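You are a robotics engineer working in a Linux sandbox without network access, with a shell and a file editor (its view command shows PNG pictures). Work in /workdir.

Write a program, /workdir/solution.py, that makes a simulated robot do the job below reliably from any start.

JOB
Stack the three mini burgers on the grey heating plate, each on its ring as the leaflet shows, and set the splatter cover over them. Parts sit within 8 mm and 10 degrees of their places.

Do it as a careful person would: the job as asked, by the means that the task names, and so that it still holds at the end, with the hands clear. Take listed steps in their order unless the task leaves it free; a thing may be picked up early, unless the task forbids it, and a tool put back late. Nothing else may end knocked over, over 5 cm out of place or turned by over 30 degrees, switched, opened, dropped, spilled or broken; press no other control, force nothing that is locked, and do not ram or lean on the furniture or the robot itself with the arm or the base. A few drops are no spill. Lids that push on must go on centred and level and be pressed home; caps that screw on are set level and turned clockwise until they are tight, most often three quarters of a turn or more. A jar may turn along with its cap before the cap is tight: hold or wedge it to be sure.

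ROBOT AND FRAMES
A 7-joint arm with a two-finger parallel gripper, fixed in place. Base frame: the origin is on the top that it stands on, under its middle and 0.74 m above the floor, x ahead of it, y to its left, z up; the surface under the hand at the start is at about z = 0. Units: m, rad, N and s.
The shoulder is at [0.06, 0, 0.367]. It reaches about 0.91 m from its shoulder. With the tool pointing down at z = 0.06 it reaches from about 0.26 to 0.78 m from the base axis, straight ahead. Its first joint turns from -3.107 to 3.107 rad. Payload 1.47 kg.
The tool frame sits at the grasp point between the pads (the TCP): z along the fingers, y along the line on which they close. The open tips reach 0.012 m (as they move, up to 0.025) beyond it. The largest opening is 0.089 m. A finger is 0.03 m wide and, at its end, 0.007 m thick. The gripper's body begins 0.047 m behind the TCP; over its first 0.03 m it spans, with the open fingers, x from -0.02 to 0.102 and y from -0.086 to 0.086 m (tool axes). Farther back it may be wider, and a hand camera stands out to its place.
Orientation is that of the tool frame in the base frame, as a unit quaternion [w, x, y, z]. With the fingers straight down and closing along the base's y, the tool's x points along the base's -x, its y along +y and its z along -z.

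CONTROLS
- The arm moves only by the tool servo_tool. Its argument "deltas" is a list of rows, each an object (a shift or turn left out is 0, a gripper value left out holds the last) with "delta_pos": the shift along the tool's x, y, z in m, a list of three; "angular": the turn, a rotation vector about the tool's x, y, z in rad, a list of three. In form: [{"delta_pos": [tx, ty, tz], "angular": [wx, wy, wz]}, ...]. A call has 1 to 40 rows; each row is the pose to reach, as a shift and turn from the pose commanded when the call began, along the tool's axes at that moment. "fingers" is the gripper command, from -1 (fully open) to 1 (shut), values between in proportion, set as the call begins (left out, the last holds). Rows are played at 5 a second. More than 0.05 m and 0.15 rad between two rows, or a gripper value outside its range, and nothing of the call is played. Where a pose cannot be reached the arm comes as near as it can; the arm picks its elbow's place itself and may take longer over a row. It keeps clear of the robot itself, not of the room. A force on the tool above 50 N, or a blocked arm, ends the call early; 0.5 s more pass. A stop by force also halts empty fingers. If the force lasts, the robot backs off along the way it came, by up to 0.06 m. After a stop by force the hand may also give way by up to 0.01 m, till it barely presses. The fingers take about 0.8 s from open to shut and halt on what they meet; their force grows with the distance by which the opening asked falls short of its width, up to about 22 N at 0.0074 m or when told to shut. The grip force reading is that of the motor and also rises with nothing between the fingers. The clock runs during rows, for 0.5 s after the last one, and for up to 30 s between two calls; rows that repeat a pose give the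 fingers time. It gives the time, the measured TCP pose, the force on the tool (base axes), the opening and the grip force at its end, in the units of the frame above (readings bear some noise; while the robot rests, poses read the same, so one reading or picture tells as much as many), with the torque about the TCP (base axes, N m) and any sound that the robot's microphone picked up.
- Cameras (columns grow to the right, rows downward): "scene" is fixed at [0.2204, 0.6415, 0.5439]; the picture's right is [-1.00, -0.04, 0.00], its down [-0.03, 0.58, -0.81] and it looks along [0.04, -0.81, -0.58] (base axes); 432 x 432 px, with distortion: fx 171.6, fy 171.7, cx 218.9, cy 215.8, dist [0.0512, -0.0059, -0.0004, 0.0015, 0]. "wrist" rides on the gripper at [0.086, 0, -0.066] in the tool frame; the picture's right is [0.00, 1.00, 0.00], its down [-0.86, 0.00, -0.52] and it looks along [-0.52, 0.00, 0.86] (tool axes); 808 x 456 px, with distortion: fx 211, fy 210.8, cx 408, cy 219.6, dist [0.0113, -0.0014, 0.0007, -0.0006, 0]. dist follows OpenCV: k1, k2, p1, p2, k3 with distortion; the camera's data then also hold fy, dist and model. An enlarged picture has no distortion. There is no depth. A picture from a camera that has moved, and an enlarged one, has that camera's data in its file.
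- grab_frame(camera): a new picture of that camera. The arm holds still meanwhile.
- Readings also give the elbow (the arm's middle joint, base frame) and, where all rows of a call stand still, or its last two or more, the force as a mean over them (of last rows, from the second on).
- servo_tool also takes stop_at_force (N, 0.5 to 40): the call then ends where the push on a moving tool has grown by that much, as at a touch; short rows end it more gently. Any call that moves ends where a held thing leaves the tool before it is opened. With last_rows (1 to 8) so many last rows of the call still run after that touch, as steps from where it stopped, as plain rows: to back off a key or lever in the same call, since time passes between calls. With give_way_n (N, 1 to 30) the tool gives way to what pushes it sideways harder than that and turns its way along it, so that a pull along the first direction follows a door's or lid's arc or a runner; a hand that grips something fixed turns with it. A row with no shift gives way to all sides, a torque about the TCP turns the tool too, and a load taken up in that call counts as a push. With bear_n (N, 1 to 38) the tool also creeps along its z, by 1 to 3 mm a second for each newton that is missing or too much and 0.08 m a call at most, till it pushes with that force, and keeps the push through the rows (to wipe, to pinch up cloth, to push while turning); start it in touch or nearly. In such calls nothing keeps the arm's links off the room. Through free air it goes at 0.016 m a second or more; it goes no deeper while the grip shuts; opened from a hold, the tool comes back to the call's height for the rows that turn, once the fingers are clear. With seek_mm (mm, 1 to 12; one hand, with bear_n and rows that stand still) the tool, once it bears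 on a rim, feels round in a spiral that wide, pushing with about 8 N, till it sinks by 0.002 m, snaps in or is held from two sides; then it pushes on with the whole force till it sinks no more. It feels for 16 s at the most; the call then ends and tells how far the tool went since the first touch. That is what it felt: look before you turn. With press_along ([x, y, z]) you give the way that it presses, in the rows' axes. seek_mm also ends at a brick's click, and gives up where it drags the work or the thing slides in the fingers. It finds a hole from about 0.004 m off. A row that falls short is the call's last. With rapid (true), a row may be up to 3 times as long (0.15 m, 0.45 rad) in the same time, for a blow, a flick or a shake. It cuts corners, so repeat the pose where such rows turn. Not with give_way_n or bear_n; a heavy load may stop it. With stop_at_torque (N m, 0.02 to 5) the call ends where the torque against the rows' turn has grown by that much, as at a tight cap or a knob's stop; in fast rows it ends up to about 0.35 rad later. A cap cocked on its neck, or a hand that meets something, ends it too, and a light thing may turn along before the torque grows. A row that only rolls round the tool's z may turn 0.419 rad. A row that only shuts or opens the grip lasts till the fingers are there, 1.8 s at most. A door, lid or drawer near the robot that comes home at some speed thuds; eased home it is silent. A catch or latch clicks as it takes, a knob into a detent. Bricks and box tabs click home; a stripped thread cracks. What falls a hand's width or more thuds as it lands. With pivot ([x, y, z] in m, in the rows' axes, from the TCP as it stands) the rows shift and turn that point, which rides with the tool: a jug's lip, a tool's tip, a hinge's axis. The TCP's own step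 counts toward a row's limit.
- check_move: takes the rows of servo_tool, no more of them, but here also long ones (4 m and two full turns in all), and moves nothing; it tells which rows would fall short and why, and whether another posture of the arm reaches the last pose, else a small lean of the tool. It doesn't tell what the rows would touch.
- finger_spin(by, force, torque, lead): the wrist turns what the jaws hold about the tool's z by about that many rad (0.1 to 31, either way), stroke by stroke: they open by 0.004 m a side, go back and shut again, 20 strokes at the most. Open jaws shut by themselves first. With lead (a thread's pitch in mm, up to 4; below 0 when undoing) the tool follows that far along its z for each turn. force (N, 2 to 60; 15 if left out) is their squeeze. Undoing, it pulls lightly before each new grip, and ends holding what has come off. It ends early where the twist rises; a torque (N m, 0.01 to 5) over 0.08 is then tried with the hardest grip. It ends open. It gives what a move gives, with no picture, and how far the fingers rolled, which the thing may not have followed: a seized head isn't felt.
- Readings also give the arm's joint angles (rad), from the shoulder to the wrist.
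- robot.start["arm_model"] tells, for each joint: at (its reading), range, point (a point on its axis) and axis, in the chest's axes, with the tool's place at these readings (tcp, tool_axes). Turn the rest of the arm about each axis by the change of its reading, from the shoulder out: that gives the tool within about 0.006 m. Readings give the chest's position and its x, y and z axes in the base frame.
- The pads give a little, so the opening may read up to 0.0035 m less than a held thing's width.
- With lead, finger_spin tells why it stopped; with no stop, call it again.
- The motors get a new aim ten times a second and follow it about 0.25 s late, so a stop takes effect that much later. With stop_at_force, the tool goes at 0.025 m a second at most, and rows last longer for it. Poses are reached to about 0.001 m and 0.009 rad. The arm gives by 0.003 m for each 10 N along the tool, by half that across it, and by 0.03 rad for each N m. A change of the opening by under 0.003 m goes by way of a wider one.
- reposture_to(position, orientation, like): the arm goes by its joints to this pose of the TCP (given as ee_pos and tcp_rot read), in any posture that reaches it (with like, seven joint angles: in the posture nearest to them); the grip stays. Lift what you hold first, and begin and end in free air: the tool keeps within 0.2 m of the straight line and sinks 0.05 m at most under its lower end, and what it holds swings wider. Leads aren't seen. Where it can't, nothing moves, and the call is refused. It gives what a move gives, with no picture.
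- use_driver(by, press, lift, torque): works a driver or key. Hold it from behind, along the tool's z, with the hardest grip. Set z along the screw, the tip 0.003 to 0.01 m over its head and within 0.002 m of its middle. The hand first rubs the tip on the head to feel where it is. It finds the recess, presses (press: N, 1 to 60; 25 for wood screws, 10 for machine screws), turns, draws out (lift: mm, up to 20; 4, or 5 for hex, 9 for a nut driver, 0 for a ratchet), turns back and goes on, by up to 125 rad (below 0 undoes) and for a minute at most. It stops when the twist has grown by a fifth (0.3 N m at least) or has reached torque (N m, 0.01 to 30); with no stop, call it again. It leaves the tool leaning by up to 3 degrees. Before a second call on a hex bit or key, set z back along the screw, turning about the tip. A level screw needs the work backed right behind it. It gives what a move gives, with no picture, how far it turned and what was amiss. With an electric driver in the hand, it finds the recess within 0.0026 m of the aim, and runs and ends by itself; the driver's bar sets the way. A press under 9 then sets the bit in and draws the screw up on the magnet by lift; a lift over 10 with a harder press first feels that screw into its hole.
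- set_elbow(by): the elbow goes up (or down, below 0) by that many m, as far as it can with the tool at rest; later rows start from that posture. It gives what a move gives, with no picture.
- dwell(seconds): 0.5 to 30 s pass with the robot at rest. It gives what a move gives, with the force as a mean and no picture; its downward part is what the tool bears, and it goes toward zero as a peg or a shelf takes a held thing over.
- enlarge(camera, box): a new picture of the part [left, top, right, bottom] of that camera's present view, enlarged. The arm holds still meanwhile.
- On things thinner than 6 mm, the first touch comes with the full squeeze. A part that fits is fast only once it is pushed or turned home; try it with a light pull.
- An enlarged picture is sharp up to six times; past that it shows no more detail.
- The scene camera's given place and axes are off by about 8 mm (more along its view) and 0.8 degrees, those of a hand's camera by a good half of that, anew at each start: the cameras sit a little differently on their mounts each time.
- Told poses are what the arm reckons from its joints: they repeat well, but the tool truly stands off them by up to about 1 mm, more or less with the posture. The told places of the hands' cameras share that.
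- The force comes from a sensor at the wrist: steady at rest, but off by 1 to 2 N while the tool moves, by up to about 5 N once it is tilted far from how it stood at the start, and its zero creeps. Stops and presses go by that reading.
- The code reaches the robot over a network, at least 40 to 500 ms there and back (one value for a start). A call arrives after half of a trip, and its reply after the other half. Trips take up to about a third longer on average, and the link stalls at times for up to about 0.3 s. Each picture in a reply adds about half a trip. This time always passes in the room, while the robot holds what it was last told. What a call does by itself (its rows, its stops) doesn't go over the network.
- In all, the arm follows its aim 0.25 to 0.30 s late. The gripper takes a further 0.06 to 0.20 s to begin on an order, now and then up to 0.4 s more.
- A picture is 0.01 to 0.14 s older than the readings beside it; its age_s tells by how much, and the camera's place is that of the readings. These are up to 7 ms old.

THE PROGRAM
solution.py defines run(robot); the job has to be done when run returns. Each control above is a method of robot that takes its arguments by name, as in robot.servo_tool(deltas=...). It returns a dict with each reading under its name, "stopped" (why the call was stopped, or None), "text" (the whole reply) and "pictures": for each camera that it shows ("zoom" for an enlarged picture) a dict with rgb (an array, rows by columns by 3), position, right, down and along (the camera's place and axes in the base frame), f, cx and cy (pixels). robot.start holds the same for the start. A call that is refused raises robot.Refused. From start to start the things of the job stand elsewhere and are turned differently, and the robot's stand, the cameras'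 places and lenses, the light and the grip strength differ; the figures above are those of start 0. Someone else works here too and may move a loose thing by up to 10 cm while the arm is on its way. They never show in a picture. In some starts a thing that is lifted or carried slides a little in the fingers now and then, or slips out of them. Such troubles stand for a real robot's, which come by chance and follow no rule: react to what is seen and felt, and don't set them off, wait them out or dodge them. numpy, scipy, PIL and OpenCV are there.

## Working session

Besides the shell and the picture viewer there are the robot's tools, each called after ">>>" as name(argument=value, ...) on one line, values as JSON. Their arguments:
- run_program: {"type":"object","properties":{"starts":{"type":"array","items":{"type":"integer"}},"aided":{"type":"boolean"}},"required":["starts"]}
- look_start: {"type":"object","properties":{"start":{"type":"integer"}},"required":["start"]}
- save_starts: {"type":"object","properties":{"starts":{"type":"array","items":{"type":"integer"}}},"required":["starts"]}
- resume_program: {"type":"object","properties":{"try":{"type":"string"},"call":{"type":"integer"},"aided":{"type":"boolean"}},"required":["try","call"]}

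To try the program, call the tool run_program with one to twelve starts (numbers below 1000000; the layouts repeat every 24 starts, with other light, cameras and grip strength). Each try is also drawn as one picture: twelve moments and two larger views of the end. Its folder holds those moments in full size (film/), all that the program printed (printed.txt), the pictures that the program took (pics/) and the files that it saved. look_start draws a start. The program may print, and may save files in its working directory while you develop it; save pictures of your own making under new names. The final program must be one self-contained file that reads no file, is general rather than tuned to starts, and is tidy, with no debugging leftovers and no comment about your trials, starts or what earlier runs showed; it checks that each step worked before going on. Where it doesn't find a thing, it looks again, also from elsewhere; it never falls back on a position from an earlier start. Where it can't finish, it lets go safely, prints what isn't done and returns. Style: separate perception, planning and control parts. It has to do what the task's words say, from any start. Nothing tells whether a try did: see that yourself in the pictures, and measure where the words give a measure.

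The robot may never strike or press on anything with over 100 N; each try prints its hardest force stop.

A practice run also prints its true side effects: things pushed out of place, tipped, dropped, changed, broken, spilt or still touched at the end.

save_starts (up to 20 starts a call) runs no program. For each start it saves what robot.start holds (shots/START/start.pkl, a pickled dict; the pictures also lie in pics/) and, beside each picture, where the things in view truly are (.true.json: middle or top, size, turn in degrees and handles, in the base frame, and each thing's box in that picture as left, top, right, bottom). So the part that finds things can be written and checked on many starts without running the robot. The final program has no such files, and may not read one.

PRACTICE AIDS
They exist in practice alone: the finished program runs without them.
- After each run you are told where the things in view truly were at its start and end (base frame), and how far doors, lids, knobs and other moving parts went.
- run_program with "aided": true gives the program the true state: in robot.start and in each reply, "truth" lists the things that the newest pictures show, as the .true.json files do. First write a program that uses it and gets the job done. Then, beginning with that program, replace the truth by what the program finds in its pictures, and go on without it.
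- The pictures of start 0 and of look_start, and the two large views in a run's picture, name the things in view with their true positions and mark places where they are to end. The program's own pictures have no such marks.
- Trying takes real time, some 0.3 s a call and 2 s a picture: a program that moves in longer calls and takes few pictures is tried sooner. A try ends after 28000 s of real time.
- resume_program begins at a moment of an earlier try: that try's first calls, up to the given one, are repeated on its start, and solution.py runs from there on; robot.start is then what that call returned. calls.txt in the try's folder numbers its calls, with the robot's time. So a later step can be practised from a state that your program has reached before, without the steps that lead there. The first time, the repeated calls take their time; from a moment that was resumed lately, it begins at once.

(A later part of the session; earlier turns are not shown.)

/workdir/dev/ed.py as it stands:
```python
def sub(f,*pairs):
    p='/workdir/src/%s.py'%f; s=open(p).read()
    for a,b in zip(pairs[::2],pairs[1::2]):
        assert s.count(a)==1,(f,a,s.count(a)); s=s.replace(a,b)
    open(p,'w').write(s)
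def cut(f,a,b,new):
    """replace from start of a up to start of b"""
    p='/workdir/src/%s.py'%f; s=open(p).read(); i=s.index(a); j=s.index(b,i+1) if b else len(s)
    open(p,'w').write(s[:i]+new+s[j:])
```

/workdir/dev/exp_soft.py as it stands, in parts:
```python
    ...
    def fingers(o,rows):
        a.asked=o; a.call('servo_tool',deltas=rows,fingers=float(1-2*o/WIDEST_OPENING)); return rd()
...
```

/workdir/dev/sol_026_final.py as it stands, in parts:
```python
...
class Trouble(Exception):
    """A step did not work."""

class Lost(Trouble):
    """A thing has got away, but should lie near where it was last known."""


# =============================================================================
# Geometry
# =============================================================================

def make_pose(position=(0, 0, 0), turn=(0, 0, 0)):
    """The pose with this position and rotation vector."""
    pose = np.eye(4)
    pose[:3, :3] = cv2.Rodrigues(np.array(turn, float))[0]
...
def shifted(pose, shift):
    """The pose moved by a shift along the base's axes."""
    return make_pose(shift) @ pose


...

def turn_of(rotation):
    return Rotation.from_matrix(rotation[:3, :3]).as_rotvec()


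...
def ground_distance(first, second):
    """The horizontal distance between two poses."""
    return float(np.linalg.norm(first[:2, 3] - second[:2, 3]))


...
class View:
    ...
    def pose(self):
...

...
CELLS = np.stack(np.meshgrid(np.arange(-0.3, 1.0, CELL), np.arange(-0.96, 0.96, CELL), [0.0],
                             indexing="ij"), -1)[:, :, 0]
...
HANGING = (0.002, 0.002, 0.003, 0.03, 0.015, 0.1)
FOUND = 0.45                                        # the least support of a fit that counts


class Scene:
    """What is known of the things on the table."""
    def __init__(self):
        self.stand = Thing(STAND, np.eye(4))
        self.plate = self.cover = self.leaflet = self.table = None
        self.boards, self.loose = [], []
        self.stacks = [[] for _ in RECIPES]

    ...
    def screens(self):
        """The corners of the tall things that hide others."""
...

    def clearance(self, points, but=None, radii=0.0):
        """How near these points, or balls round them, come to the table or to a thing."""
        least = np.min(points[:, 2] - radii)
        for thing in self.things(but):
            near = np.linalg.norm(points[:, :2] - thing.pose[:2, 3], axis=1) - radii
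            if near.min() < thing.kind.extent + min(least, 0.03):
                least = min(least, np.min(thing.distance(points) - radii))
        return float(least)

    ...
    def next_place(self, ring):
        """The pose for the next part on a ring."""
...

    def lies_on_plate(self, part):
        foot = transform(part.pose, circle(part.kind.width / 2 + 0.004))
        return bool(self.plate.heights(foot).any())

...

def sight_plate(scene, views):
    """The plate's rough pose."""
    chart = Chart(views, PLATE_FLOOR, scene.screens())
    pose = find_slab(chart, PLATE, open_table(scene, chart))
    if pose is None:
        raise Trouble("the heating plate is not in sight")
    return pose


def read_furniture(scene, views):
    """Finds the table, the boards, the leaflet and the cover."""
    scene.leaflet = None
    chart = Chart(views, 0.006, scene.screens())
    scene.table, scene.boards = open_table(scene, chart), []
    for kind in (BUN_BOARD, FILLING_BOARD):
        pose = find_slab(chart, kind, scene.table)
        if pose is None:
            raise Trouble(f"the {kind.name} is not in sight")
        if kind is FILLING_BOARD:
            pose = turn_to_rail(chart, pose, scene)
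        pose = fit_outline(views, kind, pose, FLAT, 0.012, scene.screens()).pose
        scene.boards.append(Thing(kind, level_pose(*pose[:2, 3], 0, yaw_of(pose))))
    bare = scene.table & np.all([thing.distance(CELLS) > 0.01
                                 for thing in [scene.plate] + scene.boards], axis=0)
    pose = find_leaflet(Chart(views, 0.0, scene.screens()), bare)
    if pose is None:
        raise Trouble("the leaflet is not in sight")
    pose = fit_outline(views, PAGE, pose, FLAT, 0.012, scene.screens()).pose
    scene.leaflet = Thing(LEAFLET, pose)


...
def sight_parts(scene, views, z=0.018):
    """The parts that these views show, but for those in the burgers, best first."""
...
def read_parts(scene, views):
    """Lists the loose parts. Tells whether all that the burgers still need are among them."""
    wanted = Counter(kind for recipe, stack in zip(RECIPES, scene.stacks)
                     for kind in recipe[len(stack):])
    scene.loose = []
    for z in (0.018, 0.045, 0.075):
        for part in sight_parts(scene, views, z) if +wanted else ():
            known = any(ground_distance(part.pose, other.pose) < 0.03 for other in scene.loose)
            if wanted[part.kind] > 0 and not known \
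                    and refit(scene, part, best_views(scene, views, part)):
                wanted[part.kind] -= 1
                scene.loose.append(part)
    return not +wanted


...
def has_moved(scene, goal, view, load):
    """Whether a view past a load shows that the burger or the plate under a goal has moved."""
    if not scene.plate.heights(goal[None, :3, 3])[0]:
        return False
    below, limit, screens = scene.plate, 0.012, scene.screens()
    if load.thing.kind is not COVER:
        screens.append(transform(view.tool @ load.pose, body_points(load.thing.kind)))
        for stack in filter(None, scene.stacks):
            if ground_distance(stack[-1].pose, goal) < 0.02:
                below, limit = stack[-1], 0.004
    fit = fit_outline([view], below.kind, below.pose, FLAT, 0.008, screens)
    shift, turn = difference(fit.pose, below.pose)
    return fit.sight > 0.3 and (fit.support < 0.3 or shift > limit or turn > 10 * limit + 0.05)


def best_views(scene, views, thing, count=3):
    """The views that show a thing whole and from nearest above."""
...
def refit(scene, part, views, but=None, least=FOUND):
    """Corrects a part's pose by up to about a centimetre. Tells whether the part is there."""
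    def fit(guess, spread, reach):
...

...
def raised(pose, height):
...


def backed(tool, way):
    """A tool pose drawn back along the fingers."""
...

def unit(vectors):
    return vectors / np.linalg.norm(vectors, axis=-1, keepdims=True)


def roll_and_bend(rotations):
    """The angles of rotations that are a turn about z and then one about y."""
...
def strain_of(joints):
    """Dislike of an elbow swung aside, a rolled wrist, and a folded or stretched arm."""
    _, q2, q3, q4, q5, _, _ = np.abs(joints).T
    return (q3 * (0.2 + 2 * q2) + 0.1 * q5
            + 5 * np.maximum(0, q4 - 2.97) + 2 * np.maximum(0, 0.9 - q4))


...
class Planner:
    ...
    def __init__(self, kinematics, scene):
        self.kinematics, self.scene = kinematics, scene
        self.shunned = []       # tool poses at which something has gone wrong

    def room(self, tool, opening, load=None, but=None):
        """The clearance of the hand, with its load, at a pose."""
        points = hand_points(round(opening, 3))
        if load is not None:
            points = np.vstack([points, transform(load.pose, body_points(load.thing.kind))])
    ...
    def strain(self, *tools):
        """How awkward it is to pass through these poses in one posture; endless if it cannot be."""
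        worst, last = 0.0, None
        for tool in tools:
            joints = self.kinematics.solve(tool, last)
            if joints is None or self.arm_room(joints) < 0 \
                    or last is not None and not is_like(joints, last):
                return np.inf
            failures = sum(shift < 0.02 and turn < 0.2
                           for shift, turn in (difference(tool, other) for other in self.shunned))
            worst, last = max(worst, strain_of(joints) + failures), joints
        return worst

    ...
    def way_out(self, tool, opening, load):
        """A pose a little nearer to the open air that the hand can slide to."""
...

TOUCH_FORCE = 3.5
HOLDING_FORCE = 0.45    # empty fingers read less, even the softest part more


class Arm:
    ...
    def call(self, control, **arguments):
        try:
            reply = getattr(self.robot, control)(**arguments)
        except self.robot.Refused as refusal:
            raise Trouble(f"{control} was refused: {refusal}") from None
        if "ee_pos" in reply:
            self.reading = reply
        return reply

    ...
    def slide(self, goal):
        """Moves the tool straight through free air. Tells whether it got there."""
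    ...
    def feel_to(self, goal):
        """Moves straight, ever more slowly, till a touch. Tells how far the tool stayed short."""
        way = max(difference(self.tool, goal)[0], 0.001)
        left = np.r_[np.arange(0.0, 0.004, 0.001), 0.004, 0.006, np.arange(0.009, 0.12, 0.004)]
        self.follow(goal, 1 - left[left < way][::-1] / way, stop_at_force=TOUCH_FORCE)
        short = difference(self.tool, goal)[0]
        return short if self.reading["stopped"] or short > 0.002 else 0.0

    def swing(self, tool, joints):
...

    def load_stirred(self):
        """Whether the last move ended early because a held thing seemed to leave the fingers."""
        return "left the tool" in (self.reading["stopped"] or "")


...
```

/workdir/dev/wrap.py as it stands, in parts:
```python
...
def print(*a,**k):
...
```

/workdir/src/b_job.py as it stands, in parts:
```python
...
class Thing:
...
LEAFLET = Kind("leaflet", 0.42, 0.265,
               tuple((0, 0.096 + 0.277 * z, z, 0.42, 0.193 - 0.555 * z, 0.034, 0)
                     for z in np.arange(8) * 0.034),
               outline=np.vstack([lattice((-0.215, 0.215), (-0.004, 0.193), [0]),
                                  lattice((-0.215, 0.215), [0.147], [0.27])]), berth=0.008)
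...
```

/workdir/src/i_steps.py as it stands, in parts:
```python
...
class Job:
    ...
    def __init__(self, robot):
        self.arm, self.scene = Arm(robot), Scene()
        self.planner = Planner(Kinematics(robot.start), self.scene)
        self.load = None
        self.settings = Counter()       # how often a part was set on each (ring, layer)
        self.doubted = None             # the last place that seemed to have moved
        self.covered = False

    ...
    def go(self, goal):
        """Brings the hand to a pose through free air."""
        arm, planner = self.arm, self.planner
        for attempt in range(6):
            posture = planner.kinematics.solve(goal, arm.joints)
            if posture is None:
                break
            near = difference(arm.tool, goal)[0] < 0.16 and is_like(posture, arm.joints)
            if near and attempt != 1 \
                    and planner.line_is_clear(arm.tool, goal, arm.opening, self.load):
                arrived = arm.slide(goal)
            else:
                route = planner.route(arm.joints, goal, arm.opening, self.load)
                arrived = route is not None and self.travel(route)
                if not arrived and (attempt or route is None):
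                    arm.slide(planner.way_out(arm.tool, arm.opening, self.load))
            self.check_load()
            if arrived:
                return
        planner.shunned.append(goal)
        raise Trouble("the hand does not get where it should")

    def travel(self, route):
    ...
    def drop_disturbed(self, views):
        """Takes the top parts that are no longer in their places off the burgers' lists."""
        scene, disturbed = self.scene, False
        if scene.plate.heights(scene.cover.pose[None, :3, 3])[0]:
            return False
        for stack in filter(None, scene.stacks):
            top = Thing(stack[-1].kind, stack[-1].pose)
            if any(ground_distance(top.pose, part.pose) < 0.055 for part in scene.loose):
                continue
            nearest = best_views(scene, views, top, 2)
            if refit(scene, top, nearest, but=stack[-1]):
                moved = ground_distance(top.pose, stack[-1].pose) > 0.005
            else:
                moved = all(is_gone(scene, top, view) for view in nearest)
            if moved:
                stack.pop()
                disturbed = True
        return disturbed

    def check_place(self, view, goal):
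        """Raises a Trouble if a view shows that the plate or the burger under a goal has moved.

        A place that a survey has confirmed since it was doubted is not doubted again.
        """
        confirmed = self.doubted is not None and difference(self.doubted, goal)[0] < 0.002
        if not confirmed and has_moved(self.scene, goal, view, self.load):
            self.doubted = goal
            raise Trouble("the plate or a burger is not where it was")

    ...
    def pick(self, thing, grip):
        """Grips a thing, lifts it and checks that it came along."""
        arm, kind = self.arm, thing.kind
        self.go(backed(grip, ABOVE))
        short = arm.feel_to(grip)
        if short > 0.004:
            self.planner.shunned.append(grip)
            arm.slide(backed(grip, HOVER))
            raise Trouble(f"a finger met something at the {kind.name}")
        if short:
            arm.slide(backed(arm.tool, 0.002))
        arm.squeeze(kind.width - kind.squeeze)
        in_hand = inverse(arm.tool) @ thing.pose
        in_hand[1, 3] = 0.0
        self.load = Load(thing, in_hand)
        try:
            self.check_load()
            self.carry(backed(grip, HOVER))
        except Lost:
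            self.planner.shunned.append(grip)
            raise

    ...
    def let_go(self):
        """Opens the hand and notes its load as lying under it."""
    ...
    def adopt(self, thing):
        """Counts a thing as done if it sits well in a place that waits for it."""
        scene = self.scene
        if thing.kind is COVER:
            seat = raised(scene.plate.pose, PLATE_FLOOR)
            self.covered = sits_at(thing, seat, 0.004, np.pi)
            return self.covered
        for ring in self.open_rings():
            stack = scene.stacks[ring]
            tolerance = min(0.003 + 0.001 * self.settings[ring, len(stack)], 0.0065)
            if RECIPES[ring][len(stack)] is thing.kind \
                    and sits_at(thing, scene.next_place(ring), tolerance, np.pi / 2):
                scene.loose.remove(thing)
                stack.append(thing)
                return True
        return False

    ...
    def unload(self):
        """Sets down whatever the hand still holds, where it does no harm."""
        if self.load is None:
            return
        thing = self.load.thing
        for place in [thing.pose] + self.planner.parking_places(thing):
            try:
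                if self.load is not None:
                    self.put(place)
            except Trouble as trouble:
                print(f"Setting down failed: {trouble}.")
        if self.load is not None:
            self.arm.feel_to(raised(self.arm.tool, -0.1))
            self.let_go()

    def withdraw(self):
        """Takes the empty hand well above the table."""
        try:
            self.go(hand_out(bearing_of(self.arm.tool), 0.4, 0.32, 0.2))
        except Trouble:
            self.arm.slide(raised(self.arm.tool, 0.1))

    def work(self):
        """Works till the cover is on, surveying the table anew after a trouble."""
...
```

```bash
cd /workdir; cat runs/*/dev.txt | grep STOP | sed 's/.*STOP [a-z_]* //; s/[0-9.-]\+/N/g; s/\[.*//' | sort | uniq -c | sort -rn | cut -c1-200
python - <<'E'
exec(open('dev/ed.py').read())
sub('a_head','''class Lost(Trouble):
    """A thing has got away, but should lie near where it was last known."""
''','''class Lost(Trouble):
    """A thing has got away, but should lie near where it was last known."""


class Refusal(Trouble):
    """The robot did not take an order."""


class Bump(Trouble):
    """The arm has run into something."""
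''')
sub('f_scene','''        self.boards, self.loose = [], []
''','''        self.walls = np.empty((0, 3))
        self.boards, self.loose = [], []
''',
'''        """How near these points, or balls round them, come to the table or to a thing."""
        least = np.min(points[:, 2] - radii)
''','''        """How near these points, or balls round them, come to the table, a wall or a thing."""
        walls = self.walls[:, :2] @ points[:, :2].T + self.walls[:, 2:]
        least = np.min(np.vstack([points[:, 2], walls]) - radii)
''',
'''def sight_plate(scene, views):''','''def walls_round(table):
    """The walls that may stand behind the table and near its ends, as (a, b, c) of ax + by + c."""
    corners = cv2.boxPoints(cv2.minAreaRect(CELLS[table][:, :2].astype(np.float32)))
    inward = unit(corners.mean(0) - (corners + np.roll(corners, 1, axis=0)) / 2)
    edges = np.c_[inward, -(inward * corners).sum(1)]
    walls = np.roll(edges, -edges[:, 2].argmin(), axis=0)[1:]
    walls[:, 2] += WALL_GAPS
    return walls


def sight_plate(scene, views):''',
'''    scene.leaflet = Thing(LEAFLET, pose)
''','''    scene.leaflet, scene.walls = Thing(LEAFLET, pose), walls_round(scene.table)
''',
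'''FOUND = 0.45                                        # the least support of a fit that counts
''','''FOUND = 0.45                                        # the least support of a fit that counts
MOST_OFFSET = 0.006                                 # of a part in a burger, from its ring's middle
WALL_GAPS = (0.12, 0.01, 0.12)                      # beyond the table's one end, back and other end
''',
'''    for z in (0.018, 0.045, 0.075):
        for part in sight_parts(scene, views, z) if +wanted else ():
            known = any(ground_distance(part.pose, other.pose) < 0.03 for other in scene.loose)
            if wanted[part.kind] > 0 and not known \\
                    and refit(scene, part, best_views(scene, views, part)):
                wanted[part.kind] -= 1
                scene.loose.append(part)
    return not +wanted
''','''    # Gloss may hide a part's colour in most views, so each view is searched by itself as well.
    searches = [(views, z) for z in (0.018, 0.045, 0.075)] + [([view], 0.012) for view in views]
    for searched, z in searches:
        for part in sight_parts(scene, searched, z) if +wanted else ():
            if wanted[part.kind] > 0 and not scene.knows(part) \\
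                    and refit(scene, part, best_views(scene, views, part)) and not scene.knows(part):
                wanted[part.kind] -= 1
                scene.loose.append(part)
    return not +wanted
''',
'''    def lies_on_plate(self, part):''','''    def knows(self, part):
        """Whether a part that was sighted is one of those already known."""
        known = self.loose + [each for stack in self.stacks for each in stack
                              if each.kind is part.kind and each.pose[2, 3] > part.pose[2, 3] - 0.008]
        return any(ground_distance(part.pose, other.pose) < 0.03 for other in known)

    def lies_on_plate(self, part):''',
'''    below, limit, screens = scene.plate, 0.012, scene.screens()
''','''    below, place, limit, screens = scene.plate, scene.plate.pose, 0.012, scene.screens()
''',
'''                below, limit = stack[-1], 0.004
''','''                below, place, limit = stack[-1], goal, MOST_OFFSET
''',
'''    shift, turn = difference(fit.pose, below.pose)
    return fit.sight > 0.3 and (fit.support < 0.3 or shift > limit or turn > 10 * limit + 0.05)
''','''    shift, turn = ground_distance(fit.pose, place), difference(fit.pose, below.pose)[1]
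    return fit.sight > 0.3 and (fit.support < 0.3 or shift > limit or turn > 0.15)
''')
sub('g_plan','''def unit(vectors):
    return vectors / np.linalg.norm(vectors, axis=-1, keepdims=True)


''','',
'''    return (q3 * (0.2 + 2 * q2) + 0.1 * q5
''','''    return (q3 * (0.2 + 2 * q2) + 0.1 * q5 + 3 * np.maximum(0, q5 - 2.65)
''',
'''        self.shunned = []       # tool poses at which something has gone wrong
''','''        self.shunned = []

    def shun(self, tool, dislike=1.0):
        """Takes note of a tool pose at which something has gone wrong."""
        self.shunned.append((tool, dislike))
''',
'''            failures = sum(shift < 0.02 and turn < 0.2
                           for shift, turn in (difference(tool, other) for other in self.shunned))
            worst, last = max(worst, strain_of(joints) + failures), joints
''','''            failures = sum(dislike for other, dislike in self.shunned
                           if np.less(difference(tool, other), (0.02, 0.2)).all())
            worst, last = max(worst, strain_of(joints) + failures), joints
''')
sub('a_head','''def turn_of(rotation):''','''def unit(vectors):
    return vectors / np.linalg.norm(vectors, axis=-1, keepdims=True)


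def turn_of(rotation):''')
sub('h_control','''            raise Trouble(f"{control} was refused: {refusal}") from None
        if "ee_pos" in reply:
            self.reading = reply
''','''            raise Refusal(f"{control} was refused: {refusal}") from None
        if "ee_pos" in reply:
            self.reading = reply
            if self.stopped_by("passed its limit") or self.stopped_by("blocked"):
                raise Bump("the arm has run into something")
''',
'''        """Moves straight, ever more slowly, till a touch. Tells how far the tool stayed short."""
        way = max(difference(self.tool, goal)[0], 0.001)
''','''        """Moves straight and slowly till a touch, and eases off. Tells how far it stayed short."""
        start = self.tool
        way = max(difference(start, goal)[0], 0.001)
''',
'''        return short if self.reading["stopped"] or short > 0.002 else 0.0
''','''        if not self.reading["stopped"] and short < 0.002:
            return 0.0
        if not self.load_stirred():
            self.slide(shifted(self.tool, (start - goal)[:3, 3] / way * EASING))
        return short
''',
'''        except Trouble:
            return False''','''        except Refusal:
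            return False''',
'''    def load_stirred(self):
        """Whether the last move ended early because a held thing seemed to leave the fingers."""
        return "left the tool" in (self.reading["stopped"] or "")
''','''    def stopped_by(self, words):
        return words in (self.reading["stopped"] or "")

    def load_stirred(self):
        """Whether the last move ended early because a held thing seemed to leave the fingers."""
        return self.stopped_by("left the tool")
''',
'''TOUCH_FORCE = 3.5
''','''TOUCH_FORCE = 3.5
EASING = 0.0018         # the way back that takes the push of a touch off
''')
s=open('src/i_steps.py').read().replace('planner.shunned.append(','planner.shun('); open('src/i_steps.py','w').write(s)
sub('i_steps','''        """Brings the hand to a pose through free air."""
        arm, planner = self.arm, self.planner
''','''        """Brings the hand to a pose through free air. A pose that led to a bump is given up."""
        try:
            arrived = self.head_for(goal)
        except Bump:
            self.planner.shun(goal, np.inf)
            self.arm.slide(self.planner.way_out(self.arm.tool, self.arm.opening, self.load))
            raise
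        if not arrived:
            self.planner.shun(goal)
            raise Trouble("the hand does not get where it should")

    def head_for(self, goal):
        """Tries straight ways and routes to a pose. Tells whether the hand got there."""
        arm, planner = self.arm, self.planner
''','''            if arrived:
                return
        planner.shun(goal)
        raise Trouble("the hand does not get where it should")
''','''            if arrived:
                return True
        return False
''',
'''            if arrived:
                return
        raise Trouble("the hand does not get where it should")
''','''            if arrived:
                return
        self.planner.shun(goal)
        raise Trouble("the hand does not get where it should")
''',
'''        if short:
            arm.slide(backed(arm.tool, 0.002))
''','',
'''        self.doubted = None             # the last place that seemed to have moved''','''        self.doubted = []               # the places that have seemed to have moved''',
'''        confirmed = self.doubted is not None and difference(self.doubted, goal)[0] < 0.002
''','''        confirmed = any(difference(place, goal)[0] < 0.002 for place in self.doubted)
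''','''            self.doubted = goal
''','''            self.doubted.append(goal)
''',
'''        for stack in filter(None, scene.stacks):
            top = Thing(stack[-1].kind, stack[-1].pose)
''','''        for ring, stack in enumerate(scene.stacks):
            if not stack:
                continue
            top = Thing(stack[-1].kind, stack[-1].pose)
''',
'''                moved = ground_distance(top.pose, stack[-1].pose) > 0.005
''','''                moved = ground_distance(top.pose, scene.next_place(ring)) > MOST_OFFSET
''',
'''len(stack)], 0.0065)''','''len(stack)], MOST_OFFSET - 0.001)''',
'''        if self.load is not None:
            self.arm.feel_to(raised(self.arm.tool, -0.1))
            self.let_go()
''','''        if self.load is not None:
            with suppress(Trouble):
                self.arm.feel_to(raised(self.arm.tool, -0.1))
            self.let_go()
''',
'''        except Trouble:
            self.arm.slide(raised(self.arm.tool, 0.1))
''','''        except Trouble:
            with suppress(Trouble):
                self.arm.slide(raised(self.arm.tool, 0.1))
''')
E
for f in src/*.py; do awk -v f=$f 'length>100{print f":"NR": "$0}' $f; done; python - <<'E'
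import pickle
r=pickle.load(open('/workdir/shots/0/start.pkl','rb')); print(r.keys(), r.get('stopped','none'))
E
```

```text
    299 stopped in row N: the held thing left the tool; the commanded pose is now the measured one None 
     26 stopped in row N: the force on the tool passed its limit at N N (the readings are from after the stop); the commanded pose is now the measured one None 
     26 stopped in row N: the force on the tool changed by as much as was asked; the commanded pose now lies on the row's line, as far along as the tool got None 
     15 the held thing left the tool; the commanded pose is now the measured one None 
     11 the force on the tool passed its limit at N N (the readings are from after the stop); the commanded pose is now the measured one None 
      1 stopped in row N: the arm was blocked (arm near the robot's body); the commanded pose is now the measured one None 
src/f_scene.py:61:                               if each.kind is part.kind and each.pose[2, 3] > part.pose[2, 3] - 0.008]
src/f_scene.py:160:                     and refit(scene, part, best_views(scene, views, part)) and not scene.knows(part):
dict_keys(['stopped', 'text', 'time_s', 'ee_pos', 'tcp_rot', 'wrist_force', 'torque', 'width', 'grip_force', 'joint angles', 'elbow', 'chest position', 'chest axes', 'pictures', 'arm_model']) None
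```

```bash
cd /workdir && ls && wc -l src/*.py
```

```text
dev
pics
runs
shots
solution.py
src
start0
  142 src/a_head.py
  158 src/b_job.py
  138 src/c_view.py
  211 src/d_fit.py
  124 src/e_search.py
  283 src/f_scene.py
  375 src/g_plan.py
  114 src/h_control.py
  460 src/i_steps.py
 2005 total
```

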